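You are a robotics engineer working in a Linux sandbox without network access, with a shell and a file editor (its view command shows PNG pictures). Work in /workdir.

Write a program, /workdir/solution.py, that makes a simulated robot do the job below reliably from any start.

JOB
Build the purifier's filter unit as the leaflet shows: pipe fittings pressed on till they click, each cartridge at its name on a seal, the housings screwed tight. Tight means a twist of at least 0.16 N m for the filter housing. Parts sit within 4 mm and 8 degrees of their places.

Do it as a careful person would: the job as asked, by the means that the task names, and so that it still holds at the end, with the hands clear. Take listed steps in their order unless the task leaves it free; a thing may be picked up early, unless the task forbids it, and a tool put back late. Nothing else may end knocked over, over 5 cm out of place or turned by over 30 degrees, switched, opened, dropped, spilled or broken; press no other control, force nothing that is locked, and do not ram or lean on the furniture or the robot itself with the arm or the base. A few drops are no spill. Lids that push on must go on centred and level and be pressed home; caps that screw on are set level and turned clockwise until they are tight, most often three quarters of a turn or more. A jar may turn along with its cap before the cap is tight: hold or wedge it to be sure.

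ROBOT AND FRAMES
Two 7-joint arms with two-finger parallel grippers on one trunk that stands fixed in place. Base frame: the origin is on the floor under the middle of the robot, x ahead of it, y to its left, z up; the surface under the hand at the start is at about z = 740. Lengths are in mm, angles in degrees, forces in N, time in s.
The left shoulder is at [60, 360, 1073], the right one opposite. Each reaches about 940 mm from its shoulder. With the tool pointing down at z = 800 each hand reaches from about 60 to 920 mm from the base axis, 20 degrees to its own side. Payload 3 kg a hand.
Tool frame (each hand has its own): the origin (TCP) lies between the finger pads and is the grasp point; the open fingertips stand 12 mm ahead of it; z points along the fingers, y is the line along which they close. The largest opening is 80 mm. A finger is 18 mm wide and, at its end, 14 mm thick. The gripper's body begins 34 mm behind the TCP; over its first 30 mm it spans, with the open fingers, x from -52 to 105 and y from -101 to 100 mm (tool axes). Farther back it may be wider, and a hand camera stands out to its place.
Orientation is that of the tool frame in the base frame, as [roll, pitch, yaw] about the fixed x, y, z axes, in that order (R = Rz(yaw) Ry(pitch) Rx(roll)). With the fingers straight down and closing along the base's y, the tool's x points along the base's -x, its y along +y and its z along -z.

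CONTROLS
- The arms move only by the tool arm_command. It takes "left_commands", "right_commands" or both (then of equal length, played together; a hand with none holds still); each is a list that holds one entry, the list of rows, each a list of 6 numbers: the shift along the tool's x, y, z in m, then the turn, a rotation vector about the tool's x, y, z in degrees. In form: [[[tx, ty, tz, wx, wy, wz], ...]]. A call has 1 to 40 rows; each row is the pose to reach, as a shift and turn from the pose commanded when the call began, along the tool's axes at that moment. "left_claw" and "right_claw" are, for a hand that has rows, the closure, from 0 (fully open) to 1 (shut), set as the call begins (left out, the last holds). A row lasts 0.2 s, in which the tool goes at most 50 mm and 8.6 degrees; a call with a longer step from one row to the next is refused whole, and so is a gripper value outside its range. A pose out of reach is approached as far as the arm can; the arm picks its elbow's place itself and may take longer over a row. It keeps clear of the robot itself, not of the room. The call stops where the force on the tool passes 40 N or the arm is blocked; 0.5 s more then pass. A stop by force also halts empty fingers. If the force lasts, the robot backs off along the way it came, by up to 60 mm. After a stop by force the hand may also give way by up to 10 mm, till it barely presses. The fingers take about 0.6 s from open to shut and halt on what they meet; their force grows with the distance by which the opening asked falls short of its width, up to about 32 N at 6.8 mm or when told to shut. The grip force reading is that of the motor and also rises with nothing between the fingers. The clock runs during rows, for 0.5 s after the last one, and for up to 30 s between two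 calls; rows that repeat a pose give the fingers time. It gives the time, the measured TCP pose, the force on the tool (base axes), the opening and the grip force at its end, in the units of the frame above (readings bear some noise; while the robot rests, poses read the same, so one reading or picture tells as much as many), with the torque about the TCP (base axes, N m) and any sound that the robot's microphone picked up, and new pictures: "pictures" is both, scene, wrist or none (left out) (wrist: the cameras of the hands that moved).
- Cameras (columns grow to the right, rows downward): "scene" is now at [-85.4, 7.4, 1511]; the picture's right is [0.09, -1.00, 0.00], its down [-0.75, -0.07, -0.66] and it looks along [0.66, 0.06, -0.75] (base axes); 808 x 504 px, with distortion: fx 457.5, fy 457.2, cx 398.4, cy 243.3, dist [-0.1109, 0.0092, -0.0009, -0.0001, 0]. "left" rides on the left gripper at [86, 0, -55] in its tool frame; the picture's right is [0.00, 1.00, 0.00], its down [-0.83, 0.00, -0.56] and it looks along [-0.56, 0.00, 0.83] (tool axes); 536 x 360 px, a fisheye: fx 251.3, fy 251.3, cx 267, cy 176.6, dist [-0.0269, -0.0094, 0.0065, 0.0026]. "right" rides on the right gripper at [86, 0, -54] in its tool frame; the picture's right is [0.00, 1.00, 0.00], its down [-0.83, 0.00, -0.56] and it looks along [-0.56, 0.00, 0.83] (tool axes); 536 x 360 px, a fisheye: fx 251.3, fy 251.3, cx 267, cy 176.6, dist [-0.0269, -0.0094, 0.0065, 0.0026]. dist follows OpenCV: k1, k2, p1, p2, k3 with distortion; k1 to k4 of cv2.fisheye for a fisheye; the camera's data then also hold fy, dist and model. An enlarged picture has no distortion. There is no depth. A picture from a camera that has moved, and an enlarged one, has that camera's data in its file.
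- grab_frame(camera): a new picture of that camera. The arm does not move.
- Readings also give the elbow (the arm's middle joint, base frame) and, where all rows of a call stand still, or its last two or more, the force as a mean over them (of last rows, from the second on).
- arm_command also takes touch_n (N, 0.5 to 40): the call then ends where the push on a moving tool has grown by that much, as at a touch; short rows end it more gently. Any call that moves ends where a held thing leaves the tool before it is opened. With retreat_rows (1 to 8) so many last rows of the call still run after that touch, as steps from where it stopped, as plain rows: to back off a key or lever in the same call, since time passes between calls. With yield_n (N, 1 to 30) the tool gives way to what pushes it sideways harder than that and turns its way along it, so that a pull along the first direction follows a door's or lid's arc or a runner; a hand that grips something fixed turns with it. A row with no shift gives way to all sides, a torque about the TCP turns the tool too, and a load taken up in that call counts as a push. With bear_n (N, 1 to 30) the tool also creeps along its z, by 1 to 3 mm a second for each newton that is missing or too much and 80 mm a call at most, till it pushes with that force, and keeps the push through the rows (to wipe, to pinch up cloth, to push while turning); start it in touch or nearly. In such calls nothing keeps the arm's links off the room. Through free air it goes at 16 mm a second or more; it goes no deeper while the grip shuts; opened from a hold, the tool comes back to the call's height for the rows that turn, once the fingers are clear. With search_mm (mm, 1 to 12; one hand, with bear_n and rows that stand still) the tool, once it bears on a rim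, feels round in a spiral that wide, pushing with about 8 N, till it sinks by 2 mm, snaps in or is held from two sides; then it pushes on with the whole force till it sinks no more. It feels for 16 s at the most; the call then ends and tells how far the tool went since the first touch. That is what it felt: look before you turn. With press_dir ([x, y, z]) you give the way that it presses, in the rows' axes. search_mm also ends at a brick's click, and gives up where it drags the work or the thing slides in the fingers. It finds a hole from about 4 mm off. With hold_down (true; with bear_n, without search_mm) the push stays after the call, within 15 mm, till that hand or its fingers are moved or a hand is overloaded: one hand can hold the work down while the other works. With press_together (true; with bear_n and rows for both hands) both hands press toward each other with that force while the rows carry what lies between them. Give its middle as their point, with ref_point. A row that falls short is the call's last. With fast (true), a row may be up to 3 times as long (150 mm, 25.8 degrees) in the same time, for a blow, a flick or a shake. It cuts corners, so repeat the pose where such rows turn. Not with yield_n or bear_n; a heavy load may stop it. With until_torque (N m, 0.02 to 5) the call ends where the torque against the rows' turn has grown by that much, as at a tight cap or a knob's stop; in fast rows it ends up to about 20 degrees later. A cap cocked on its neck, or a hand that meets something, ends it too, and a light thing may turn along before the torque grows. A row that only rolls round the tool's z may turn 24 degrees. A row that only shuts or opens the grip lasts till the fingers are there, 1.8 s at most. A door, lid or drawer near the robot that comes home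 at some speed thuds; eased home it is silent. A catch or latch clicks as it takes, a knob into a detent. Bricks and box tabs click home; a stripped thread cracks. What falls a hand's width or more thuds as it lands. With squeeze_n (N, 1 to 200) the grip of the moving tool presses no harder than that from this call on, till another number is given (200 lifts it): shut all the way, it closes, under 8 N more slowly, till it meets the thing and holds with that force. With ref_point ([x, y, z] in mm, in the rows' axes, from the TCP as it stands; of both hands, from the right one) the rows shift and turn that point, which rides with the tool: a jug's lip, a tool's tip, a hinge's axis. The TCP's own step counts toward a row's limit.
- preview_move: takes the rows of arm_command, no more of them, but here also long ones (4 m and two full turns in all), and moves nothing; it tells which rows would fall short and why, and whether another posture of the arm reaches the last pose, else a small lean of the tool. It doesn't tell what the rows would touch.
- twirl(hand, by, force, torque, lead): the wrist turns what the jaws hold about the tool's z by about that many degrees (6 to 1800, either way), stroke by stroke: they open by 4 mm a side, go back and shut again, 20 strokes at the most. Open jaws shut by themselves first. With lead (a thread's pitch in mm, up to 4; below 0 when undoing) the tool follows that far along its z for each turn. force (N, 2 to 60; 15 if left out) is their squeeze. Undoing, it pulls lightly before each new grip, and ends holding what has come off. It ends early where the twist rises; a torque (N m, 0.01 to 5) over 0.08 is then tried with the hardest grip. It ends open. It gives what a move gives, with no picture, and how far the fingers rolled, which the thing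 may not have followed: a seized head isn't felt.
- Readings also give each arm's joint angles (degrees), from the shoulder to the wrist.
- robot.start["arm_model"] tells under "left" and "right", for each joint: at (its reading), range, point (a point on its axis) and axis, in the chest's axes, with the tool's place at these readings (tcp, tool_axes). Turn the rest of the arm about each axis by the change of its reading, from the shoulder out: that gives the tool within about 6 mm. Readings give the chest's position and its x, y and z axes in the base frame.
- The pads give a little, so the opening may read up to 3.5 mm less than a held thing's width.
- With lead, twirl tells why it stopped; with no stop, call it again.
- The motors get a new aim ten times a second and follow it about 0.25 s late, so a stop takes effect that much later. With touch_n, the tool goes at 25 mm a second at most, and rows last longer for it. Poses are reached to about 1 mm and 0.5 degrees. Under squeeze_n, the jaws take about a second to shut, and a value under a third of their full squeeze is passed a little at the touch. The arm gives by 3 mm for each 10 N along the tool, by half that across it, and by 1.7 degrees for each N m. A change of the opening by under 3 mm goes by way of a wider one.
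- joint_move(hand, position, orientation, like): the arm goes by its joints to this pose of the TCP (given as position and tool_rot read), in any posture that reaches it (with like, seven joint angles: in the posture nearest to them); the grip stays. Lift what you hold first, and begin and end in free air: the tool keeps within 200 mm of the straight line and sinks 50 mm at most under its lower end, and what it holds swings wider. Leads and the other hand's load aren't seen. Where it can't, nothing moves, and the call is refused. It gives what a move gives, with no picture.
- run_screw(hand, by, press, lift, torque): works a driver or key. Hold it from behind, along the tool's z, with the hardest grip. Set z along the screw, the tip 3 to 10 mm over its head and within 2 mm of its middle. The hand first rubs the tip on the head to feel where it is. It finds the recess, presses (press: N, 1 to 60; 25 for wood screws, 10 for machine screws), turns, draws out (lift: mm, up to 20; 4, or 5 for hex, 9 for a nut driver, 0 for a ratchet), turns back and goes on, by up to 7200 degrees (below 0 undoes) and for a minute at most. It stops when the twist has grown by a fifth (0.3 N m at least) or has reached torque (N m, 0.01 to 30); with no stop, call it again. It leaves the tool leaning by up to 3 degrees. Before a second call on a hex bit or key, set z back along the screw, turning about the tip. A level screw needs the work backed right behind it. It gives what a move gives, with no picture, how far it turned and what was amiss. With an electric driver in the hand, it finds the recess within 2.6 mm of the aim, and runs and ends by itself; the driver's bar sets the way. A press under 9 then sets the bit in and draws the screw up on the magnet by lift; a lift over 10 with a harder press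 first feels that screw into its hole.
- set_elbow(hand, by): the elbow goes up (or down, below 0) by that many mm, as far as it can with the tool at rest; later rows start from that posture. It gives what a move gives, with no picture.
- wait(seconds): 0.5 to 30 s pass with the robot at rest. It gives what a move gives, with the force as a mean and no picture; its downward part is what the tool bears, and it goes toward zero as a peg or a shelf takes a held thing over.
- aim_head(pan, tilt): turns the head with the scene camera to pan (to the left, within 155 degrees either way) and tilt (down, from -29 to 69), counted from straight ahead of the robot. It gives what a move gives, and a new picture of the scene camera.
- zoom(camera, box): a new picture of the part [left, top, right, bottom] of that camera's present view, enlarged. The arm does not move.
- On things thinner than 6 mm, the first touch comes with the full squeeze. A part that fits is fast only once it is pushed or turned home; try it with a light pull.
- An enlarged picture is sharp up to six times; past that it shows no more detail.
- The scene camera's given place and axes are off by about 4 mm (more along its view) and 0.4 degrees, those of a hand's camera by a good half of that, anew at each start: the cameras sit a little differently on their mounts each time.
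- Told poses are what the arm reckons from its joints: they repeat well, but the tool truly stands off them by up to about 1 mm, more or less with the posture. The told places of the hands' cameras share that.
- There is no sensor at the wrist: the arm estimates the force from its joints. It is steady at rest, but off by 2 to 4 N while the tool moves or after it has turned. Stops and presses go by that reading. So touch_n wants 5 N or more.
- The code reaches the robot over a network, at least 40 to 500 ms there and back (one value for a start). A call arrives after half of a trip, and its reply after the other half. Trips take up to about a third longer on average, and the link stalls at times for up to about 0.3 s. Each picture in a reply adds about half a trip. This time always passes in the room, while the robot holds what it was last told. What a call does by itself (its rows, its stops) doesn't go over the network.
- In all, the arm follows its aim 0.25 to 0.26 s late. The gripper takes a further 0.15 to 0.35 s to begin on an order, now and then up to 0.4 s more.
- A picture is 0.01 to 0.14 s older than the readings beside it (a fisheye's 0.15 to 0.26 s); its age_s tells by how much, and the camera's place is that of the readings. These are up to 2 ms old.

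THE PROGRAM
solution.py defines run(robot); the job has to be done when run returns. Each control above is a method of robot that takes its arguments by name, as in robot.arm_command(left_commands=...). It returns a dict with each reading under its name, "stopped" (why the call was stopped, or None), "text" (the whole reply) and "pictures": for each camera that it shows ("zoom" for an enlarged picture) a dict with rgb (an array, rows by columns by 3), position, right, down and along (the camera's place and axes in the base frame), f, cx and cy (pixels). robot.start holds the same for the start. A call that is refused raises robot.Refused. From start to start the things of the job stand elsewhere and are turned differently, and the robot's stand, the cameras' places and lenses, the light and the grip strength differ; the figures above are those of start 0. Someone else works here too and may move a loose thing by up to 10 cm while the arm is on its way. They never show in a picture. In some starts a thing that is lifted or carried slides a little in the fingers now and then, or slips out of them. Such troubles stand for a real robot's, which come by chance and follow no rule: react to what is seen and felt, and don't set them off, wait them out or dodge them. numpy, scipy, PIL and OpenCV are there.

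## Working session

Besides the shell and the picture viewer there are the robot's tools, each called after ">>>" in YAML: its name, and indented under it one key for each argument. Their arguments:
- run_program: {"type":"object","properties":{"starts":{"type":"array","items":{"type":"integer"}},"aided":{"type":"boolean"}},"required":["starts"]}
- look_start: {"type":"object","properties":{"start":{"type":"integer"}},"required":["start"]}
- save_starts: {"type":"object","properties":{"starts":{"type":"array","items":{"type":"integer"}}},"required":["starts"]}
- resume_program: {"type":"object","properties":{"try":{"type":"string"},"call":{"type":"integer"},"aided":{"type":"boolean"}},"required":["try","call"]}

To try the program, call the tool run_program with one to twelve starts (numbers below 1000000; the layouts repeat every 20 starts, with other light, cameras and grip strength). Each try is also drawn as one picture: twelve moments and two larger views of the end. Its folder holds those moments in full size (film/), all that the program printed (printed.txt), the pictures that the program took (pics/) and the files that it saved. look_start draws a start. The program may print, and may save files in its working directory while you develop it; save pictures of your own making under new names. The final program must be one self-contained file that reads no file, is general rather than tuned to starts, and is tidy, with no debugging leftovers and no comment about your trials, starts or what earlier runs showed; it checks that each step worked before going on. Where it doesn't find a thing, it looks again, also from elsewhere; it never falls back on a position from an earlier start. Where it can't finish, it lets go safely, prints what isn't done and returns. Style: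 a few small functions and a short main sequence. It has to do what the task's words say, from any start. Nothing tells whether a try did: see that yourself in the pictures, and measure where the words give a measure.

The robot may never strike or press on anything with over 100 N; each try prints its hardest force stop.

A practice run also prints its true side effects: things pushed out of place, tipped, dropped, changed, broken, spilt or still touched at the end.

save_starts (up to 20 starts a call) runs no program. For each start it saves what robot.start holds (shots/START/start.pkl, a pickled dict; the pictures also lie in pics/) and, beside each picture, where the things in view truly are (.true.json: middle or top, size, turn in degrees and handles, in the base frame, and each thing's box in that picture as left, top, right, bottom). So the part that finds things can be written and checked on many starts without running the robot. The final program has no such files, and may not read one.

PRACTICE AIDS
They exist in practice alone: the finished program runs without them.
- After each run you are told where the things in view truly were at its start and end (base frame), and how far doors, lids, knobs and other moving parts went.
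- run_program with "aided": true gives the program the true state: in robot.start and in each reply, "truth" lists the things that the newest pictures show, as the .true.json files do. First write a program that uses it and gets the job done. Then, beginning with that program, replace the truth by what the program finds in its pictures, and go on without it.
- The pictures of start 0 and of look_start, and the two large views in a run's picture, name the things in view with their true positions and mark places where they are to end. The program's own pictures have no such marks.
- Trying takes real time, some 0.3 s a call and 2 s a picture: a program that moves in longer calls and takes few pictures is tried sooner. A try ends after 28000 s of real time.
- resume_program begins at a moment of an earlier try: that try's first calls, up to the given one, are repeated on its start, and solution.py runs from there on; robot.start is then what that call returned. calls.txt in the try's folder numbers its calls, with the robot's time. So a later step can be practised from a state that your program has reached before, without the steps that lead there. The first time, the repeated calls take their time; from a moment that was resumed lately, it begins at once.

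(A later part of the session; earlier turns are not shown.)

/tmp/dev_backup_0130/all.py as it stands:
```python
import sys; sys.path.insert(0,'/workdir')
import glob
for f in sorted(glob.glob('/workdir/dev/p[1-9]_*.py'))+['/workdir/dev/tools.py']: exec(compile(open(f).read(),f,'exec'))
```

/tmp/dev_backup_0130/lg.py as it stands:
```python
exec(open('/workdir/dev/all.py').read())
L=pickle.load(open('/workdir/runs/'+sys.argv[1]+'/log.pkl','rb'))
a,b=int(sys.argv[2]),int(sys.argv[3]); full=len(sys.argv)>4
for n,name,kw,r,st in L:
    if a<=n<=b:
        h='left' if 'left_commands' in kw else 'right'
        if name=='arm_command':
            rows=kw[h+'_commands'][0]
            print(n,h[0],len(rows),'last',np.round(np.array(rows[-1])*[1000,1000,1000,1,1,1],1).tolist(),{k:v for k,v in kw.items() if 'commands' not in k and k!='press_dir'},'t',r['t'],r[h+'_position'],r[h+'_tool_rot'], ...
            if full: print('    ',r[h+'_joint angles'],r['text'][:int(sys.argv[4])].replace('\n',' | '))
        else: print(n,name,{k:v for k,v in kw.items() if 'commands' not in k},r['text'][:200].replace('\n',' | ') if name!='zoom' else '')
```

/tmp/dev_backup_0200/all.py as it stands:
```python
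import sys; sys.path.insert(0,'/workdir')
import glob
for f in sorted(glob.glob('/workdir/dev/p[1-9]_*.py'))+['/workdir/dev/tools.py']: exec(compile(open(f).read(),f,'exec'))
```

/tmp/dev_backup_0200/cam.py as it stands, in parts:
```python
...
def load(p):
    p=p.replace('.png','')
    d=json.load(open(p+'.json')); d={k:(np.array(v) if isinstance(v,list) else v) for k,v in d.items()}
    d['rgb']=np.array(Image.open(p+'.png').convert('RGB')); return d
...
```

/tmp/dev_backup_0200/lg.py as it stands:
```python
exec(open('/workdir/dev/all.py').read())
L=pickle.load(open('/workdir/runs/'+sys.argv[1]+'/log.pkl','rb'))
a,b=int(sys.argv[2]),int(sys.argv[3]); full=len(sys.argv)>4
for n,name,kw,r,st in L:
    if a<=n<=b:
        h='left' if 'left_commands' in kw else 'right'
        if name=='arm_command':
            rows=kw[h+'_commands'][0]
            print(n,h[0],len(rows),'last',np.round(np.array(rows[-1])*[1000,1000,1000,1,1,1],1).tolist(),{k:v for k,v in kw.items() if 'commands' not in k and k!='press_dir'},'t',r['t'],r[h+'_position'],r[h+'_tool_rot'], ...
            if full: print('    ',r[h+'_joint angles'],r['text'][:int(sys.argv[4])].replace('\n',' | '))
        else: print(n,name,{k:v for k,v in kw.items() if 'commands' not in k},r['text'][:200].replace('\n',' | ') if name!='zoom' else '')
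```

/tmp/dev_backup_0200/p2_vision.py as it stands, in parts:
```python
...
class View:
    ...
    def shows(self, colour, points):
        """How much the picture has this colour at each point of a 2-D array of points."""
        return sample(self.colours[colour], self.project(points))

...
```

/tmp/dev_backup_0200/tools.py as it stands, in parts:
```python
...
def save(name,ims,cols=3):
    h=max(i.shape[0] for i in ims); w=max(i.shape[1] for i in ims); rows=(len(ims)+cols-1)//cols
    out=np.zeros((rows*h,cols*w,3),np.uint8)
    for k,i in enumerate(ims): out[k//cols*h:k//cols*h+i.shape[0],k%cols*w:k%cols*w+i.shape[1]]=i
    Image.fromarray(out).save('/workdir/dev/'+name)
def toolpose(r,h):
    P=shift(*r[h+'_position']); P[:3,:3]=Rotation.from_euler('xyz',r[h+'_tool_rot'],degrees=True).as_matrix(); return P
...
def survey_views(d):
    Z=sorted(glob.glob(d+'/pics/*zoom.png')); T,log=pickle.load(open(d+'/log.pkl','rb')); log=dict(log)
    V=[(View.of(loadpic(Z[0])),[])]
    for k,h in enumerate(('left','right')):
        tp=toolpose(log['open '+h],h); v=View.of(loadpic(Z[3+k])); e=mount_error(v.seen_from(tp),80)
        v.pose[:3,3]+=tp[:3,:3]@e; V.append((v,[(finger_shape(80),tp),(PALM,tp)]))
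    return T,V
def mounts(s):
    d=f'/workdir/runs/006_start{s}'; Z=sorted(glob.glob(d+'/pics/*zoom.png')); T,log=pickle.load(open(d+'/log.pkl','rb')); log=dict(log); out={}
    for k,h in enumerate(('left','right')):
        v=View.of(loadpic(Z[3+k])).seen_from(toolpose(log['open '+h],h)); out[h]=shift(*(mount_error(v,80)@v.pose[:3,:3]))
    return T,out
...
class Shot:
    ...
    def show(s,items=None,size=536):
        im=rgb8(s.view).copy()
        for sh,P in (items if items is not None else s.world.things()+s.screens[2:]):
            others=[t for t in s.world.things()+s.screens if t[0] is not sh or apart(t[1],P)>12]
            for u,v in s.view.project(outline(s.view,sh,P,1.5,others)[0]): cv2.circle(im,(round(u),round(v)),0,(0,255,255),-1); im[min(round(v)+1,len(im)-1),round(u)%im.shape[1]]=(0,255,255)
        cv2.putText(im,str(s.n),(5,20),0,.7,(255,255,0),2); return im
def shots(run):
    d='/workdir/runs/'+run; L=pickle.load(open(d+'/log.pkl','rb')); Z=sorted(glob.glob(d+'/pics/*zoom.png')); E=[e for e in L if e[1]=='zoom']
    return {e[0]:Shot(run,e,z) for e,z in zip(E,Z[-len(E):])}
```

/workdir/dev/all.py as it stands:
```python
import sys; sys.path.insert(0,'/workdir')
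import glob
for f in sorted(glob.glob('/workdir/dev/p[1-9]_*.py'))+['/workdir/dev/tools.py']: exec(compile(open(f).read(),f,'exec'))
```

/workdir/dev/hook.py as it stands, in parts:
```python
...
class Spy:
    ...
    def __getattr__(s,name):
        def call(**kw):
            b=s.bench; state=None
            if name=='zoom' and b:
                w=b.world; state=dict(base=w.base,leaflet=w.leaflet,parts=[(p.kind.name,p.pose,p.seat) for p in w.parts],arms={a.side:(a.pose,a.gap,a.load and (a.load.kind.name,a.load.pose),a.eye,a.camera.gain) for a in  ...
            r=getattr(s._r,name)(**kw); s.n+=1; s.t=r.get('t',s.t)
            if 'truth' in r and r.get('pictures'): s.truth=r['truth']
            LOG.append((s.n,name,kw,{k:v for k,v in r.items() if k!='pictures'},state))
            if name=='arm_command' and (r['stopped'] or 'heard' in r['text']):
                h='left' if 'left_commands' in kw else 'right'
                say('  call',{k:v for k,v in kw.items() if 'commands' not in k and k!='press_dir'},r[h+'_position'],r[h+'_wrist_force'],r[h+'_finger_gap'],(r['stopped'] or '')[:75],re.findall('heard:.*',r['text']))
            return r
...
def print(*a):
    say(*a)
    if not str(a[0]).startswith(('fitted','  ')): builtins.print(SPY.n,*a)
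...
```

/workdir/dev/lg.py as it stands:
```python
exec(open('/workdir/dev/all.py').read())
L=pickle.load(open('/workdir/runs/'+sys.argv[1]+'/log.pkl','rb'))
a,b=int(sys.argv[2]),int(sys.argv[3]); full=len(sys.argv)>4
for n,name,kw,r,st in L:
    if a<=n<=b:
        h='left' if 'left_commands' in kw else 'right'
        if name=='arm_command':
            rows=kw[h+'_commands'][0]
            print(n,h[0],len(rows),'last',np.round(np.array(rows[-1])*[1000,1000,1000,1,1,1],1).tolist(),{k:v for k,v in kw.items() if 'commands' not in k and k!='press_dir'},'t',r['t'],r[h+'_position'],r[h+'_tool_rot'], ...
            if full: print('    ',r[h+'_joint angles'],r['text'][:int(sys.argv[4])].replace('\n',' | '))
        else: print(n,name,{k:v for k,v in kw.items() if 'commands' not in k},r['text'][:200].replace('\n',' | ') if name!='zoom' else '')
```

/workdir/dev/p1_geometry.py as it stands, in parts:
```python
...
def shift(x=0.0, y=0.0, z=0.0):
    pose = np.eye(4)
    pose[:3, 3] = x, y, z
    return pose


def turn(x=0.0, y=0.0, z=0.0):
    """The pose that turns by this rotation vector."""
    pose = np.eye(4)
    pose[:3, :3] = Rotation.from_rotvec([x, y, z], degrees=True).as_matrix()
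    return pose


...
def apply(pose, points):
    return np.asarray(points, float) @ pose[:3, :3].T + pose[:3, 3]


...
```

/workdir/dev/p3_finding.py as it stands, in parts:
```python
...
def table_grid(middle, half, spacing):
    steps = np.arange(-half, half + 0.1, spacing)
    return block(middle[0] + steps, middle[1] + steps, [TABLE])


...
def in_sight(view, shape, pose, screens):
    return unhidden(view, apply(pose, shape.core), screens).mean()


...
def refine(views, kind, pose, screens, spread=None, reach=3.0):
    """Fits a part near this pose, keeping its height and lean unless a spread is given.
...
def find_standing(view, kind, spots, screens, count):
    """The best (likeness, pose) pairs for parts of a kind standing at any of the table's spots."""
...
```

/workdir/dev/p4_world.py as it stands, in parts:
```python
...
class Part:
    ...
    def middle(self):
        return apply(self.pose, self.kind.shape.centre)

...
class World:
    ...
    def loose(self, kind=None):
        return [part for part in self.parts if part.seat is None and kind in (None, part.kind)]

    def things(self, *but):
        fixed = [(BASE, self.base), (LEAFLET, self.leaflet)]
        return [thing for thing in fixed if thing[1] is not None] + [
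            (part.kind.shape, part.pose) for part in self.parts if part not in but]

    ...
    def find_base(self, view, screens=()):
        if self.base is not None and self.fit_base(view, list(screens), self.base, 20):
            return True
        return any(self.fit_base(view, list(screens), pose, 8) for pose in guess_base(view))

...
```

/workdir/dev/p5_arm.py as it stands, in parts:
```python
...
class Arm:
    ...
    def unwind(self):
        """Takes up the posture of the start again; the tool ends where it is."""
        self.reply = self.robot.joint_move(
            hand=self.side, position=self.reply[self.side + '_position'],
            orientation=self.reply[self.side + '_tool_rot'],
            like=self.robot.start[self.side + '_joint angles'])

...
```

```bash
cd /workdir; export OMP_NUM_THREADS=1 OPENBLAS_NUM_THREADS=1; cat > dev/t27.py <<'EOF'
exec(open('/workdir/dev/all.py').read())
S=shots(sys.argv[1]); ims=[]
for n in map(int,sys.argv[2:]):
    s=S[n]; w=s.world; v=s.view
    if s.cam=='scene': w.find_base(v)
    print(n,s.cam,v.rgb.shape,s.where)
    for p in w.loose():
        o=w.things(p)+s.screens; sight=in_sight(v,p.kind.shape,p.pose,o)
        if sight>0.3:
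            a=refine([v],p.kind,p.pose,o); b=find_standing(v,p.kind,table_grid(p.middle,15,2.5),o,1)
            core=apply(p.pose,p.kind.shape.core)
            print('  ',p.kind.name[:9],p.middle.round(),'sight %.2f'%sight,'%.2f'%a[0],[round(x[0],2) for x in b],'colour %.2f'%v.shows(p.kind.colour,core[None]).mean())
    ims.append(s.show())
save('a.png',ims,2)
EOF
python3 dev/t27.py 014_start20 27 99 102 117
```

```text
27 right (536, 536, 3) ['install', 'g', 'line_up', 'look']
   seal [556. 175. 745.] sight 0.70 0.25 [] colour 0.15
   seal [478. 129. 745.] sight 1.00 0.93 [np.float64(0.93)] colour 1.00
   seal [566. -42. 745.] sight 0.40 0.94 [np.float64(0.94)] colour 0.33
   membrane  [581.  82. 776.] sight 1.00 0.85 [np.float64(0.93)] colour 0.87
   carbon ca [526. 291. 776.] sight 0.80 0.35 [] colour 0.79
   restricto [452. 218. 766.] sight 1.00 0.83 [np.float64(0.83)] colour 1.00
   housing [649. 260. 800.] sight 0.52 0.18 [] colour 0.85
   blue elbo [544.  27. 756.] sight 1.00 0.77 [np.float64(0.77)] colour 0.68
   housing [738. 233. 800.] sight 0.47 0.33 [] colour 0.91
99 right (536, 536, 3) ['persist', 'find_all', 'sweep', 'look']
   seal [567. -41. 745.] sight 1.00 0.89 [np.float64(0.89)] colour 0.99
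   sediment  [ 567. -231.  776.] sight 1.00 0.72 [np.float64(0.72)] colour 0.70
   housing [649. 260. 800.] sight 0.92 0.20 [] colour 0.96
   orange el [ 773. -155.  756.] sight 1.00 0.19 [np.float64(0.58)] colour 0.39
   housing [ 737. -216.  800.] sight 1.00 0.05 [np.float64(0.73)] colour 0.95
   housing [ 828. -292.  800.] sight 1.00 0.08 [np.float64(0.82)] colour 0.83
   mineral c [ 650. -280.  776.] sight 1.00 0.90 [np.float64(0.89)] colour 0.91
   housing [738. 233. 800.] sight 0.95 -0.12 [] colour 0.97
   carbon ca [527. 290. 776.] sight 1.00 0.72 [np.float64(0.73)] colour 0.86
102 left (536, 536, 3) ['persist', 'find_all', 'sweep', 'look']
   seal [557. 174. 745.] sight 1.00 0.04 [] colour 0.08
   seal [480. 128. 745.] sight 1.00 0.94 [np.float64(0.94)] colour 1.00
   sediment  [ 568. -232.  776.] sight 1.00 0.72 [np.float64(0.72)] colour 0.94
   orange el [ 779. -161.  756.] sight 1.00 0.06 [np.float64(0.75)] colour 0.82
   housing [ 746. -219.  800.] sight 0.95 0.62 [] colour 1.00
   housing [ 838. -296.  800.] sight 0.72 0.83 [] colour 1.00
   mineral c [ 648. -280.  776.] sight 1.00 0.77 [np.float64(0.77)] colour 0.80
   carbon ca [529. 293. 776.] sight 0.55 0.90 [] colour 0.59
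117 left (536, 536, 3) ['persist', 'find_all', 'sweep', 'look']
   seal [ 405. -273.  745.] sight 1.00 0.92 [np.float64(0.92)] colour 1.00
   seal [480. 129. 745.] sight 1.00 0.94 [np.float64(0.94)] colour 0.93
   seal [568. -42. 745.] sight 1.00 0.85 [np.float64(0.85)] colour 1.00
   sediment  [ 569. -233.  776.] sight 1.00 0.70 [np.float64(0.7)] colour 0.99
   membrane  [583.  82. 776.] sight 1.00 0.93 [np.float64(0.9)] colour 0.88
   restricto [454. 207. 766.] sight 1.00 -0.05 [np.float64(0.8)] colour 0.54
   orange el [ 776. -160.  756.] sight 1.00 0.79 [np.float64(0.81)] colour 1.00
   blue elbo [546.  27. 756.] sight 1.00 0.39 [np.float64(0.42)] colour 0.28
   housing [ 745. -222.  800.] sight 0.95 0.67 [] colour 1.00
   housing [ 837. -295.  800.] sight 0.80 0.79 [] colour 1.00
   mineral c [ 647. -282.  776.] sight 1.00 0.74 [np.float64(0.74)] colour 0.67
   carbon ca [528. 290. 776.] sight 1.00 0.83 [np.float64(0.83)] colour 0.66
   housing [654. 264. 800.] sight 1.00 0.78 [np.float64(0.78)] colour 1.00
   housing [743. 238. 800.] sight 0.98 0.69 [np.float64(0.69)] colour 1.00
   seal [558. 175. 745.] sight 1.00 0.94 [np.float64(0.94)] colour 0.87
```

View /workdir/dev/a.png

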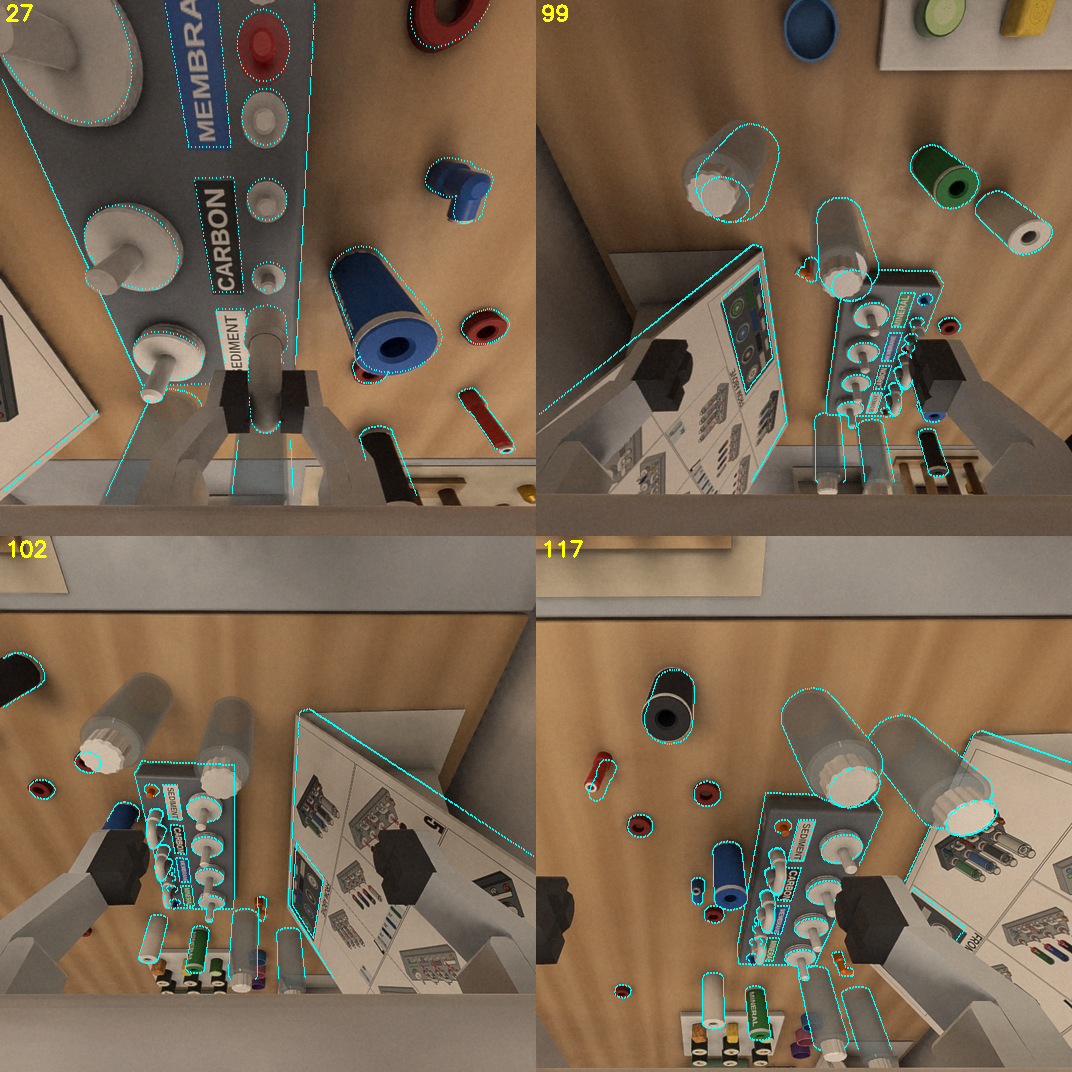

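```bash
cd /workdir; for s in 47 57 63; do echo "== $s"; tail -1 runs/014_start$s/dev.txt; grep -E "PICK|pushed|call|FORGET|setback|GUESS|level" runs/014_start$s/dev.txt | sed 's/stopped in row [0-9]* ([a-z]* hand): the force on the tool changed.*as/touch/; s/the force on the tool//' | awk '/PICK seal/{exit} {print}' | cut -c1-170; done
```

```text
== 47
[802 1477s] end; real 2253 cpu 125
[15 37s] PICK link pipe left [505. 216.] -> [633. 259. 767.] grip 30/12 cost 24 tilt -0 yaw -120->90
[17 57s]   FORGET mineral cartridge [ 556. -105.  776.]
[32 88s]   call {'touch_n': 6} [633.0, 260.2, 798.6] [-0.9, -1.0, 0.8] 11.4 touch w ['heard: snap']
[33 89s]   pushed [ 0.06 -0.29  1.18] heard: snap
[43 105s] PICK link pipe left [395. 141.] -> [632. 185. 768.] grip 30/12 cost 18 tilt 0 yaw -89->-90
[60 138s]   call {'touch_n': 6} [633.6, 183.3, 806.9] [-0.5, -0.8, 1.5] 11.4 touch w []
[61 140s]   call {'bear_n': 20} [632.9, 183.7, 798.0] [-1.4, 1.2, 4.7] 11.4  ['heard: snap']
[61 140s]   pushed [-0.73  0.53  1.64] heard: snap
[67 147s] PICK link pipe left [437. 262.] -> [633. 110. 768.] grip 30/12 cost 19 tilt -0 yaw -9->-90
[83 174s]   call {'touch_n': 6} [633.0, 109.7, 798.3] [-0.7, -0.9, -2.9] 11.4 touch w ['heard: snap']
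[84 176s]   pushed [-0.55  0.52  2.  ] heard: snap
[92 185s] PICK housing left [648. 384.] -> [410. 200. 740.] grip 118/33 cost 9 tilt 0 yaw -45->-60
[108 208s]   call {'touch_n': 5} [409.8, 200.6, 858.8] [-0.3, -0.5, 1.8] 33.0 touch w []
[113 210s] PICK membrane cartridge left [554. 355.] -> [320. 100. 740.] grip 63/36 cost 10 tilt 0 yaw -45->-90
[129 237s]   call {'touch_n': 5} [320.0, 99.4, 803.5] [0.4, 1.2, 2.8] 35.6 touch w []
[133 240s] PICK orange elbow left [556. 298.] -> [634. 316. 768.] grip 30/13 cost 30 tilt -0 yaw -82->-0
[150 270s]   call {'touch_n': 6} [635.1, 316.6, 807.0] [0.1, -1.2, -0.3] 12.0 touch w []
[151 272s]   pushed [1.39 0.31 1.12] 
[151 272s] setback: no click was heard
[159 282s]   call {'touch_n': 5} [434.9, 413.0, 770.1] [0.1, 1.2, 1.4] 12.0 touch w []
[168 294s] PICK orange elbow left [432. 412.] -> [632. 316. 768.] grip 30/13 cost 44 tilt 0 yaw 21->-0
[184 321s]   call {'touch_n': 6} [634.5, 317.1, 806.8] [0.0, -1.8, -1.2] 12.2 touch w []
[185 323s]   call {'bear_n': 20} [634.0, 317.1, 798.2] [-5.7, -0.2, 21.0] 12.0  ['heard: snap']
[185 323s]   pushed [0.21 0.14 1.13] heard: snap
[186 325s]   call {'left_claw': 0.6975} [634.3, 317.3, 797.7] [1.5, -0.5, -1.0] 23.9  ['heard: pop']
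[193 331s] PICK housing left [659. -37.] -> [450. -40. 740.] grip 118/33 cost 6 tilt 0 yaw -75->-90
[209 354s]   call {'touch_n': 5} [449.9, -40.2, 858.2] [-1.2, 0.4, 0.6] 33.3 touch w []
[213 357s] PICK blue elbow left [528. 412.] -> [633.  53. 768.] grip 30/13 cost 34 tilt 0 yaw 18->-180
[226 384s]   FORGET mineral cartridge [ 555. -105.  776.]
[231 391s]   call {'touch_n': 6} [633.1, 53.9, 807.4] [-1.2, 0.3, -0.4] 12.0 touch w []
[232 393s]   pushed [ 0.34 -0.47 -1.49] 
[232 393s] setback: no click was heard
[240 406s]   call {'touch_n': 5} [480.0, 357.0, 770.2] [0.5, -1.6, 0.4] 12.0 touch w []
[248 417s] PICK blue elbow left [480. 356.] -> [631.  53. 768.] grip 30/13 cost 57 tilt -0 yaw -91->-180
[258 441s]   call {} [599.9, 114.9, 859.7] [-0.1, -1.4, -2.9] 0.0 stopped in row 14 (left hand): the held thing left the tool; the commanded  []
[258 441s] setback: stopped in row 14 (left hand): the held thing left the tool; the commanded pose is now the measured one
[270 475s]   level 1 0.79
[270 475s]   GUESS blue elbow 0.77 [528. 158. 749.] lean 96 None
[274 510s] PICK blue elbow left [529. 141.] -> [ 400. -237.  751.] grip 26/22 cost 282 tilt 0 yaw -55->-60
[285 533s] setback: the way down is blocked
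[295 546s]   FORGET blue elbow [ 401. -221.  750.]
[307 581s]   level 1 0.74
[307 581s]   GUESS blue elbow 0.7 [ 409. -217.  750.] lean 93 None
[310 606s] PICK blue elbow left [ 418. -231.] -> [ 403. -223.  742.] grip 27/22 cost 162 tilt -50 yaw -226->-180
[329 646s]   call {'touch_n': 5} [406.2, -218.8, 768.5] [0.0, 0.2, 1.8] 21.8 touch w []
[333 648s] PICK blue elbow left [ 397. -222.] -> [631.  53. 768.] grip 32/13 cost 90 tilt 15 yaw -114->-0
[349 676s]   call {'touch_n': 6} [634.0, 53.3, 801.2] [-0.3, 0.3, 2.1] 12.0 touch w ['heard: snap']
[350 678s]   pushed [ 0.54 -0.39  1.49] heard: snap
[357 686s] PICK restrictor left [460.  80.] -> [635. 149. 768.] grip 42/14 cost 23 tilt -0 yaw -120->-75
[373 714s]   call {'touch_n': 6} [632.6, 147.2, 809.9] [-2.4, -1.1, 4.5] 13.3  ['heard: snap']
[374 716s]   pushed [-0.3  -0.45  0.99] heard: snap
== 57
[717 1306s] end; real 1966 cpu 104
[16 37s] PICK link pipe right [554.  95.] -> [723. -40. 768.] grip 30/12 cost 17 tilt -0 yaw -270->75
[33 77s]   call {'touch_n': 6} [723.3, -38.1, 807.1] [-1.1, -0.6, -0.2] 11.2 touch  []
[35 80s]   call {'bear_n': 20, 'search_mm': 4} [722.8, -38.5, 797.5] [-0.8, -1.7, 0.0] 11.4 stopped in row 2 (right hand):  passed its limit at 40 ['heard: snap']
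[35 80s]   pushed [-0.06 -0.63  1.51] heard: snap
[43 93s] PICK link pipe left [555.  26.] -> [742.  33. 768.] grip 30/12 cost 21 tilt 0 yaw -2->-105
[60 121s]   call {'touch_n': 6} [741.9, 29.7, 806.3] [-1.9, 1.3, 1.8] 11.2 touch w []
[61 122s]   call {'bear_n': 20} [741.4, 29.9, 797.8] [-1.0, 0.7, 0.2] 11.4 stopped in row 6 (left hand):  passed its limit at 40  ['heard: snap']
[61 122s]   pushed [0.1  0.48 1.4 ] heard: snap
[67 128s] PICK link pipe left [483. -45.] -> [761. 102. 768.] grip 32/12 cost 54 tilt 15 yaw -3->-105
[79 151s]   FORGET housing [ 705. -236.  800.]
[84 160s]   call {'touch_n': 6} [760.7, 101.4, 808.2] [0.8, -1.1, 0.1] 11.2 touch w []
[85 161s]   call {'bear_n': 20} [760.3, 101.7, 799.0] [-4.4, 1.5, 6.6] 11.4  ['heard: snap']
[85 161s]   pushed [-0.3   0.87  1.19] heard: snap
[95 175s] PICK orange elbow right [ 363. -225.] -> [709. -96. 768.] grip 32/13 cost 48 tilt -15 yaw -10->-15
[111 207s]   call {'touch_n': 6} [707.7, -95.5, 801.1] [-1.9, -0.6, -0.4] 11.8 touch  ['heard: snap']
[112 208s]   pushed [ 0.11 -0.17 -0.25] heard: snap
[121 223s] PICK blue elbow left [404. 121.] -> [777. 160. 768.] grip 30/13 cost 35 tilt -0 yaw -78->-195
[131 241s]   call {} [405.1, 118.5, 792.7] [2.9, 1.5, 1.4] 0.0 stopped in row 3 (left hand): the held thing left the tool; the commanded p []
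[131 241s] setback: stopped in row 3 (left hand): the held thing left the tool; the commanded pose is now the measured one
[142 271s]   level 1 0.72
[142 271s]   GUESS blue elbow 0.79 [408. 147. 750.] lean 102 None
[146 300s] PICK blue elbow right [415. 132.] -> [411.  57. 750.] grip 25/22 cost 200 tilt 20 yaw -257->-240
[163 326s]   call {'touch_n': 5} [393.7, 77.8, 757.0] [0.3, -0.9, 2.5] 21.9 touch  []
[169 339s] PICK blue elbow left [409.  61.] -> [406.  71. 742.] grip 26/22 cost 97 tilt 20 yaw -58->-30
[185 368s]   call {'touch_n': 5} [401.7, 67.5, 771.5] [-0.3, -0.9, 2.5] 22.2 touch w []
[188 370s]   FORGET blue elbow [403.  68. 756.]
[200 410s]   level 1 0.78
[200 410s]   GUESS blue elbow 0.8 [384. 113. 751.] lean 97 None
[203 434s] PICK blue elbow right [401. 111.] -> [399.  65. 742.] grip 26/22 cost 117 tilt -50 yaw -175->-240
[221 466s]   call {'touch_n': 5} [407.4, 60.0, 768.9] [-0.4, 2.0, -0.6] 21.7 touch  []
[228 483s] PICK blue elbow left [400.  66.] -> [777. 160. 768.] grip 30/13 cost 50 tilt -0 yaw 16->-15
[244 510s]   call {'touch_n': 6} [774.9, 158.8, 806.6] [-0.8, 1.2, 0.5] 12.0 touch w []
[245 512s]   call {'bear_n': 20} [775.5, 159.5, 797.5] [-7.2, 3.7, 18.4] 12.0  ['heard: snap']
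[245 512s]   pushed [ 0.79  0.55 -0.81] heard: snap
[252 519s] PICK restrictor left [585. 250.] -> [751.  68. 768.] grip 42/14 cost 27 tilt -0 yaw -105->-90
[268 544s]   call {'touch_n': 6} [750.3, 67.0, 809.7] [-2.2, 1.4, 1.8] 13.1  ['heard: snap']
[269 546s]   pushed [ 0.03 -1.09  0.31] heard: snap
== 63
[820 1387s] end; real 2096 cpu 94
[23 75s] PICK membrane cartridge left [679. 184.] -> [410. -30. 740.] grip 63/36 cost 14 tilt 0 yaw 30->-90
[40 102s]   call {'touch_n': 5} [409.8, -29.9, 802.7] [-0.1, -1.1, 0.3] 35.3 touch w []
[46 112s] PICK sediment cartridge right [ 665. -125.] -> [ 420. -220.  740.] grip 63/36 cost 8 tilt -0 yaw -255->60
[63 138s]   call {'touch_n': 5} [420.9, -219.2, 803.0] [0.0, -0.8, 1.7] 34.7 touch  []
[67 140s] PICK link pipe right [681.  29.] -> [490.  70. 740.] grip 30/12 cost 9 tilt 0 yaw -9->90
[83 166s]   call {'touch_n': 5} [489.6, 72.2, 770.4] [1.6, -1.2, -1.3] 11.5 touch  []
[89 176s] PICK link pipe left [686. 107.] -> [430. 260. 740.] grip 30/12 cost 9 tilt 0 yaw -102->-60
[106 203s]   call {'touch_n': 5} [430.6, 260.2, 769.8] [0.1, -0.3, 2.3] 11.5 touch w []
[110 206s] PICK base left [820.  81.] -> [820.  81. 740.] grip 43/44 cost 62 tilt 15 yaw -44->-44
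[125 230s] PICK link pipe left [490.  68.] -> [662. 108. 767.] grip 30/12 cost 16 tilt -0 yaw -89->-82
[141 255s]   call {'touch_n': 6} [661.2, 107.7, 797.8] [0.4, 0.4, 0.7] 11.5 touch w ['heard: snap']
[142 257s]   pushed [-0.07  0.41  1.3 ] heard: snap
[149 264s] PICK link pipe left [431. 260.] -> [671.  35. 767.] grip 30/12 cost 20 tilt -0 yaw -60->-82
[166 289s]   call {'touch_n': 6} [671.2, 34.5, 807.3] [-1.4, 0.2, 0.4] 11.5 touch w []
[167 290s]   call {'bear_n': 20} [670.9, 35.2, 798.3] [-8.5, 4.6, 18.9] 11.5  ['heard: snap']
[167 290s]   pushed [-0.41  0.52  1.83] heard: snap
[174 297s] PICK link pipe left [547. -26.] -> [682. -39. 767.] grip 30/12 cost 26 tilt 0 yaw -69->-82
[190 320s]   call {'touch_n': 6} [681.9, -39.6, 807.2] [0.2, 1.3, 0.7] 11.5 touch w []
[192 324s]   call {'bear_n': 20, 'search_mm': 4} [680.4, -38.8, 797.6] [1.6, 0.2, 0.7] 11.5 stopped in row 6 (left hand): it sank and bears again, or is held from two  ['
[192 324s]   pushed [-0.99  0.69  1.48] heard: snap
[200 339s] PICK orange elbow right [ 696. -198.] -> [653. 166. 767.] grip 33/13 cost 78 tilt -30 yaw -221->-172
[217 367s]   call {'touch_n': 6} [652.6, 166.7, 809.2] [-1.8, 2.5, 0.1] 11.8 touch  []
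[218 369s]   call {'bear_n': 20} [652.5, 167.0, 801.3] [-6.1, -8.0, 20.4] 11.8  ['heard: snap']
[218 369s]   pushed [-0.14  0.1   0.73] heard: snap
[228 384s] PICK housing left [755. 248.] -> [420. 230. 740.] grip 118/33 cost 10 tilt 0 yaw -60->-60
[231 391s]   FORGET housing [809. 351. 800.]
[249 414s] PICK blue elbow left [865. 255.] -> [540. -94. 740.] grip 33/13 cost 63 tilt -30 yaw -121->-90
[267 447s]   call {'touch_n': 5} [540.1, -93.3, 772.7] [-0.7, -1.7, -0.7] 11.8 touch w []
[273 458s] PICK blue elbow right [541. -94.] -> [687. -95. 768.] grip 30/13 cost 27 tilt -0 yaw -270->-172
[290 490s]   call {'touch_n': 6} [688.9, -94.4, 807.3] [0.0, -0.1, 0.9] 12.1 touch  []
[291 492s]   pushed [ 1.02 -0.06 -0.16] 
[291 492s] setback: no click was heard
[299 503s]   call {'touch_n': 5} [544.0, -96.3, 770.0] [0.4, 0.6, 1.8] 12.1 touch  []
[307 515s] PICK blue elbow left [541. -96.] -> [685. -96. 768.] grip 30/13 cost 47 tilt 0 yaw -58->7
[319 542s]   FORGET housing [ 758. -178.  800.]
[324 549s]   call {'touch_n': 6} [688.8, -95.1, 806.7] [-1.0, -0.4, -1.5] 11.8 touch w []
[325 551s]   call {'bear_n': 20} [688.7, -95.1, 798.6] [-9.7, 5.3, 20.0] 11.8  ['heard: snap']
[325 551s]   pushed [ 0.26 -0.03  0.16] heard: snap
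[335 566s] PICK restrictor right [899. -44.] -> [530.  40. 740.] grip 49/14 cost 189 tilt -40 yaw -180->90
[352 600s]   call {'touch_n': 5} [530.4, 45.5, 789.2] [1.9, 0.3, 0.3] 12.7 touch  []
[358 611s] PICK restrictor left [530.  40.] -> [673.  -1. 768.] grip 42/14 cost 20 tilt 0 yaw -75->-83
[361 618s]   FORGET sediment cartridge [ 417. -222.  776.]
[370 633s]   FORGET seal [ 604. -226.  745.]
[375 641s]   call {'touch_n': 6} [675.3, -2.0, 810.1] [-2.1, 0.1, 2.8] 13.3  ['heard: snap']
[376 643s]   pushed [-0.24 -0.93  0.55] heard: snap
```

```bash
cd /workdir; export OMP_NUM_THREADS=1 OPENBLAS_NUM_THREADS=1; python3 dev/lg.py 014_start47 149 153 | cut -c1-260;  python3 dev/lg.py 014_start47 184 187| cut -c1-260;  python3 dev/lg.py 014_start47 231 233| cut -c1-260; python3 dev/lg.py 014_start63 290 292| cut -c1-260; python3 dev/lg.py 014_start63 324 326| cut -c1-260; grep -E "^\[(14[0-9]|15[0-9]|17[0-9]|18[0-9]|19[01]|22[0-9]|23[0-9]) " runs/014_start47/dev.txt | grep -E "load|lined|seat" | cut -c1-200; grep -c pop runs/014*/dev.txt; cat dev/v.py
```

```text
149 l 2 last [-0.6, -0.7, 0.0, 0.1, -0.2, -0.3] {} t 269.0 [634.4, 316.6, 816.5] [180.0, 0.3, 179.6] F [1.9, 0.5, 0.5] M [-0.12, 0.18, -0.04] gap 12.0 28.8 
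150 l 5 last [-0.1, 0.1, 21.0, 0.1, -0.2, 0.2] {'touch_n': 6} t 270.4 [635.1, 316.6, 807.0] [180.0, 0.3, 179.6] F [0.1, -1.2, -0.3] M [0.23, 0.08, 0.04] gap 12.0 29.2 stopped in row 4 (left hand): the force on the tool changed by as much as was asked; the c
151 l 6 last [0.0, -0.0, 0.0, 0.0, -0.0, 0.0] {'bear_n': 20} t 272.3 [636.0, 317.0, 797.6] [-179.9, 0.9, 179.2] F [-4.7, 0.9, 19.7] M [0.05, 0.14, 0.1] gap 12.0 29.0 
152 l 13 last [204.0, 91.8, 3.1, -0.3, 0.9, -30.8] {} t 275.7 [432.0, 410.9, 784.0] [179.6, -0.2, -150.0] F [0.4, -1.7, 1.3] M [0.21, -0.2, 0.0] gap 12.0 28.9 
153 l 2 last [-1.5, 0.0, -7.1, 0.4, -0.2, -0.0] {} t 276.8 [433.1, 411.1, 790.6] [-179.9, -0.4, -150.0] F [0.4, -1.2, -0.8] M [0.24, -0.17, -0.07] gap 12.0 29.5 
184 l 4 last [0.7, -0.1, 19.7, -0.0, -0.1, 0.3] {'touch_n': 6} t 321.2 [634.5, 317.1, 806.8] [-179.8, 0.5, 179.5] F [0.0, -1.8, -1.2] M [0.23, 0.08, 0.13] gap 12.2 29.6 stopped in row 4 (left hand): the force on the tool changed by as much as was asked; the c
185 l 6 last [-0.0, 0.0, 0.0, 0.0, 0.0, -0.0] {'bear_n': 20} t 323.0 [634.0, 317.1, 798.2] [-179.9, 0.6, 179.4] F [-5.7, -0.2, 21.0] M [0.12, 0.44, 0.15] gap 12.0 29.6 
186 l 1 last [0.0, 0.0, 0.0, 0.0, 0.0, -0.0] {'left_claw': 0.6975} t 325.1 [634.3, 317.3, 797.7] [-179.8, 0.5, 179.5] F [1.5, -0.5, -1.0] M [0.16, 0.16, 0.11] gap 23.9 0.1 
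187 l 4 last [-0.3, -0.1, -30.0, 0.0, 0.0, -0.0] {} t 326.5 [633.8, 316.8, 819.9] [-179.8, 0.5, 179.5] F [-0.2, -0.7, -2.9] M [0.09, -0.04, -0.1] gap 23.9 0.0 
231 l 5 last [-0.6, -0.2, 20.0, 0.0, -0.3, 0.1] {'touch_n': 6} t 391.4 [633.1, 53.9, 807.4] [179.9, -0.1, -0.3] F [-1.2, 0.3, -0.4] M [-0.04, 0.16, -0.18] gap 12.0 29.5 stopped in row 5 (left hand): the force on the tool changed by as much as was asked; the c
232 l 6 last [-0.0, 0.0, 0.0, -0.0, 0.0, 0.0] {'bear_n': 20} t 393.2 [633.8, 52.7, 797.5] [-179.9, -0.1, -0.2] F [-4.9, 2.7, 19.2] M [0.0, -0.05, -0.26] gap 12.0 28.4 
233 l 19 last [-155.2, -301.5, 4.4, 0.0, -0.2, -90.2] {} t 398.0 [480.1, 356.3, 785.9] [-179.8, 0.0, 89.9] F [1.2, 0.4, -0.3] M [0.06, 0.11, -0.11] gap 12.0 28.7 
290 r 5 last [0.3, -0.5, 20.8, -0.4, -0.1, 0.2] {'touch_n': 6} t 490.1 [688.9, -94.4, 807.3] [179.8, 0.0, 7.7] F [0.0, -0.1, 0.9] M [0.19, 0.23, -0.02] gap 12.1 28.8 stopped in row 5 (right hand): the force on the tool changed by as much as was asked; the 
291 r 6 last [0.0, -0.0, 0.0, -0.0, -0.0, 0.0] {'bear_n': 20} t 491.8 [689.8, -94.4, 798.0] [179.8, -0.2, 7.7] F [0.5, -0.2, 6.5] M [0.24, -0.11, 0.06] gap 12.1 29.2 
292 r 15 last [-145.9, -19.8, 4.9, 0.1, -0.3, 67.7] {} t 495.6 [541.8, -94.2, 788.5] [180.0, 0.1, -60.2] F [-2.4, 0.3, 0.6] M [0.2, -0.23, -0.09] gap 12.1 29.6 
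324 l 4 last [0.4, -0.0, 19.6, 0.0, 0.1, 0.2] {'touch_n': 6} t 549.1 [688.8, -95.1, 806.7] [-179.9, 0.4, -172.3] F [-1.0, -0.4, -1.5] M [0.09, -0.02, 0.0] gap 11.8 28.7 stopped in row 4 (left hand): the force on the tool changed by as much as was asked; the c
325 l 6 last [0.0, -0.0, 0.0, -0.0, 0.0, 0.0] {'bear_n': 20} t 550.9 [688.7, -95.1, 798.6] [-179.9, 0.5, -172.3] F [-9.7, 5.3, 20.0] M [0.33, 0.13, 0.08] gap 11.8 28.9 
326 l 1 last [-0.0, 0.0, 0.0, 0.0, -0.0, 0.0] {'left_claw': 0.7025} t 553.6 [688.5, -95.0, 798.6] [-179.8, 0.6, -172.2] F [-1.2, 0.1, -1.0] M [0.03, -0.03, 0.03] gap 23.9 0.0 
[145 265s]   load [-0.21  0.15 29.35] tilt 0.4 sup 1.00 None
[148 268s]   load [ 0.23  0.27 29.06] tilt 0.2 sup 1.00 None
[149 269s]   lined up [634.61 316.69 796.48] ('base err', array([ 0.9, -0.3, -0.6]), np.float64(-0.3))
[154 277s]   load [ 2.49  0.18 28.21] tilt 2.0 sup 0.85 None
[157 279s]   load [ 3.48  0.26 27.31] tilt 1.2 sup 0.96 None
[158 281s]   lined up [435.38 412.84 767.49] ('base err', array([ 0.9, -0.3, -0.6]), np.float64(-0.3))
[179 316s]   load [ 0.13  0.5  29.64] tilt 0.7 sup 1.00 None
[182 318s]   load [ 0.43  0.55 29.41] tilt 0.1 sup 0.99 None
[183 320s]   lined up [633.79 316.96 797.07] ('base err', array([ 0.1,  0.2, -0.3]), np.float64(-0.2))
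[189 328s]    seat orange elbow [ 0.1 -0.1  1. ] [-0.  -0.   0.7] 0.93 0.75
[226 384s]   load [-1.45  0.26 31.59] tilt 0.4 sup 0.99 None
[229 388s]   load [-1.07  0.31 31.35] tilt 0.3 sup 0.94 None
[230 390s]   lined up [633.46  53.17 798.99] ('base err', array([-0.4, -0.2, -0.4]), np.float64(-0.1))
[235 399s]   load [-3.3   0.14 31.04] tilt 0.5 sup 0.99 None
[238 402s]   load [-3.15  0.22 30.86] tilt 0.2 sup 0.95 None
[239 405s]   lined up [479.7  356.47 770.91] ('base err', array([ 0.6, -0.2, -0.4]), np.float64(-0.1))
runs/014_start20/dev.txt:1
runs/014_start47/dev.txt:1
runs/014_start57/dev.txt:0
runs/014_start63/dev.txt:0
exec(open('/workdir/dev/all.py').read())
S=shots(sys.argv[1])
if len(sys.argv)<3: print([(n,s.cam[0],[w for w in s.where if w not in('g','look','take','call')][-1]) for n,s in S.items()])
else: save('a.png',[S[int(n)].show() for n in sys.argv[2:]],3)
```

```bash
cd /workdir; export OMP_NUM_THREADS=1 OPENBLAS_NUM_THREADS=1; cat > dev/t28.py <<'EOF'
exec(open('/workdir/dev/all.py').read())
E=[];texts=set()
for run in sys.argv[1:]:
    L=pickle.load(open('/workdir/runs/'+run+'/log.pkl','rb')); aim={}; last={}
    for n,name,kw,r,st in L:
        if name=='arm_command':
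            h='left' if 'left_commands' in kw else 'right'; row=np.array(kw[h+'_commands'][0][-1]); P=toolpose(r,h)
            step=shift(*(row[:3]*1000))@turn(*row[3:])
            reset='commanded pose is now' in r['text']
            if 'bear_n' in kw: texts.add((reset,re.sub(r'[-\d.]+','#',r['text'].split('\n')[0])[:200]))
            if h in aim and not reset and 'bear_n' not in kw:
                aim[h]=aim[h]@step; naive=last[h]@step
                E.append((n,np.linalg.norm(row[:3])*1000,'touch_n' in kw,*(P-aim[h])[:3,3],*(P-naive)[:3,3],*(last[h]-prev[h])[:3,3]))
                if np.linalg.norm((P-aim[h])[:3,3])>4: aim[h]=P; E.pop()
            else: aim[h]=P
            last[h]=P; prev={k:v.copy() for k,v in aim.items()}
        elif name=='joint_move': h=kw['hand']; aim[h]=last[h]=toolpose(r,h); prev={k:v.copy() for k,v in aim.items()}
E=np.array(E,float)
for lo,hi in ((0,.01),(.01,3),(3,40),(40,2000)):
    e=E[(E[:,1]>=lo)&(E[:,1]<hi)]; print(lo,hi,len(e),'tracked',e[:,3:6].mean(0),e[:,3:6].std(0),'naive',e[:,6:9].std(0),'corr with previous',[round(np.corrcoef(e[:,3+k],e[:,9+k])[0,1],2) for k in range(3)])
for t in texts: print(t)
EOF
python3 dev/t28.py 014_start47 014_start57 014_start63
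```

```text
0 0.01 377 tracked [-0.02 -0.02 -0.6 ] [0.62 0.54 1.44] naive [0.38 0.37 0.33] corr with previous [np.float64(0.8), np.float64(0.75), np.float64(0.97)]
0.01 3 414 tracked [-0.    0.04 -0.56] [0.88 0.71 1.49] naive [0.43 0.39 0.79] corr with previous [np.float64(0.88), np.float64(0.85), np.float64(0.85)]
3 40 438 tracked [-0.04  0.07 -0.37] [0.76 0.72 1.64] naive [0.38 0.39 0.98] corr with previous [np.float64(0.87), np.float64(0.85), np.float64(0.8)]
40 2000 364 tracked [-0.17  0.08 -0.19] [1.04 0.77 1.41] naive [0.74 0.63 0.79] corr with previous [np.float64(0.63), np.float64(0.62), np.float64(0.82)]
(False, 't: #')
(True, 't: #')
```

```bash
cd /workdir; export OMP_NUM_THREADS=1 OPENBLAS_NUM_THREADS=1; cat >> dev/t28.py <<'EOF'
ok=(np.diff(E[:,0])<=3)&(np.diff(E[:,0])>0)&(E[1:,1]<45)&(E[:-1,1]<45)
print('lag1',[round(np.corrcoef(E[1:,6+k][ok],E[:-1,6+k][ok])[0,1],2) for k in range(3)],ok.sum())
print(np.percentile(abs(E[E[:,1]<45][:,6:8]),[50,75,90,97]))
for e in E[100:135]: print(e.round(1)[:9])
EOF
python3 dev/t28.py 014_start47 | tail -38
```

```text
(True, 't: #')
lag1 [np.float64(-0.28), np.float64(-0.27), np.float64(-0.08)] 338
[0.2  0.4  0.61 0.82]
[161.   30.    0.    0.5   0.4  -0.8   0.5   0.4  -0.7]
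[163.    0.    0.    0.5   0.4  -0.8   0.    0.    0. ]
[164.   90.7   0.    1.3   0.   -0.5   0.6  -0.5   0.3]
[165.  267.9   0.    1.6  -1.    0.6  -1.   -0.8  -0. ]
[169.  267.6   0.   -0.1  -0.6  -0.4  -0.1  -0.6  -0.4]
[171.    1.3   0.    0.2  -0.5  -0.2   0.3   0.1   0.2]
[172.   94.8   1.    0.   -0.2  -0.5   0.1   0.1  -0.3]
[174.    0.9   0.    0.   -0.5  -0.6   0.   -0.3  -0.1]
[175.   24.6   1.   -0.7  -0.   -0.4  -0.7   0.6   0.2]
[176.    0.    0.   -0.6   0.1  -0.4   0.1   0.1   0. ]
[177.   20.    0.   -0.3  -0.8  -0.3   0.4  -1.    0.1]
[178.  223.5   0.   -0.5  -0.7  -0.7  -0.5  -0.7  -1.3]
[180.    2.9   0.    0.   -0.2  -0.5   0.5   0.5   0.2]
[181.    9.9   1.   -0.7  -0.4  -0.5  -0.7  -0.2   0. ]
[183.    0.6   0.   -0.1  -0.2  -0.5   0.6   0.2   0. ]
[186.    0.    0.    0.3   0.2  -0.5   0.3   0.2  -0.5]
[188.    7.8   0.    0.7  -0.2  -0.6   0.7  -0.2  -0.6]
[190.    0.    0.    0.7  -0.3  -0.7   0.   -0.1  -0.1]
[191.   63.    0.    0.4   0.5   0.3  -0.3   0.8   1. ]
[194.  355.9   0.    0.4  -0.   -0.1  -0.   -0.5  -0.4]
[196.    4.4   0.    0.3   0.4  -0.7  -0.1   0.4  -0.6]
[197.    5.5   1.    0.3   0.1   0.2   0.   -0.3   0.9]
[199.    0.1   0.    0.2   0.2  -0.1  -0.1   0.1  -0.3]
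[200.   25.6   1.    0.5   0.6  -0.6   0.3   0.3  -0.5]
[201.    0.    0.    0.4   0.4  -0.6  -0.1  -0.2   0. ]
[202.   20.    0.   -0.1  -0.   -0.6  -0.5  -0.4  -0. ]
[203.  213.2   0.    0.2   0.2  -0.4   0.3   0.2   0.2]
[205.    0.4   0.   -0.2   0.   -0.4  -0.4  -0.1   0. ]
[206.   10.3   1.   -0.2   0.1  -0.5   0.    0.1  -0.1]
[208.    0.2   0.    0.    0.1  -0.7   0.2  -0.   -0.2]
[209.   13.7   1.    0.2  -0.5   1.1   0.1  -0.5   1.8]
[210.    0.    0.    0.2  -0.5   1.1   0.    0.    0. ]
[211.   30.    0.   -0.2   0.1   1.2  -0.3   0.6   0.1]
[214.  458.1   0.    0.5   0.6   1.    2.2   0.2  -0.6]
[215.    2.3   0.    0.6  -0.2   1.4   0.1  -0.7   0.4]
```

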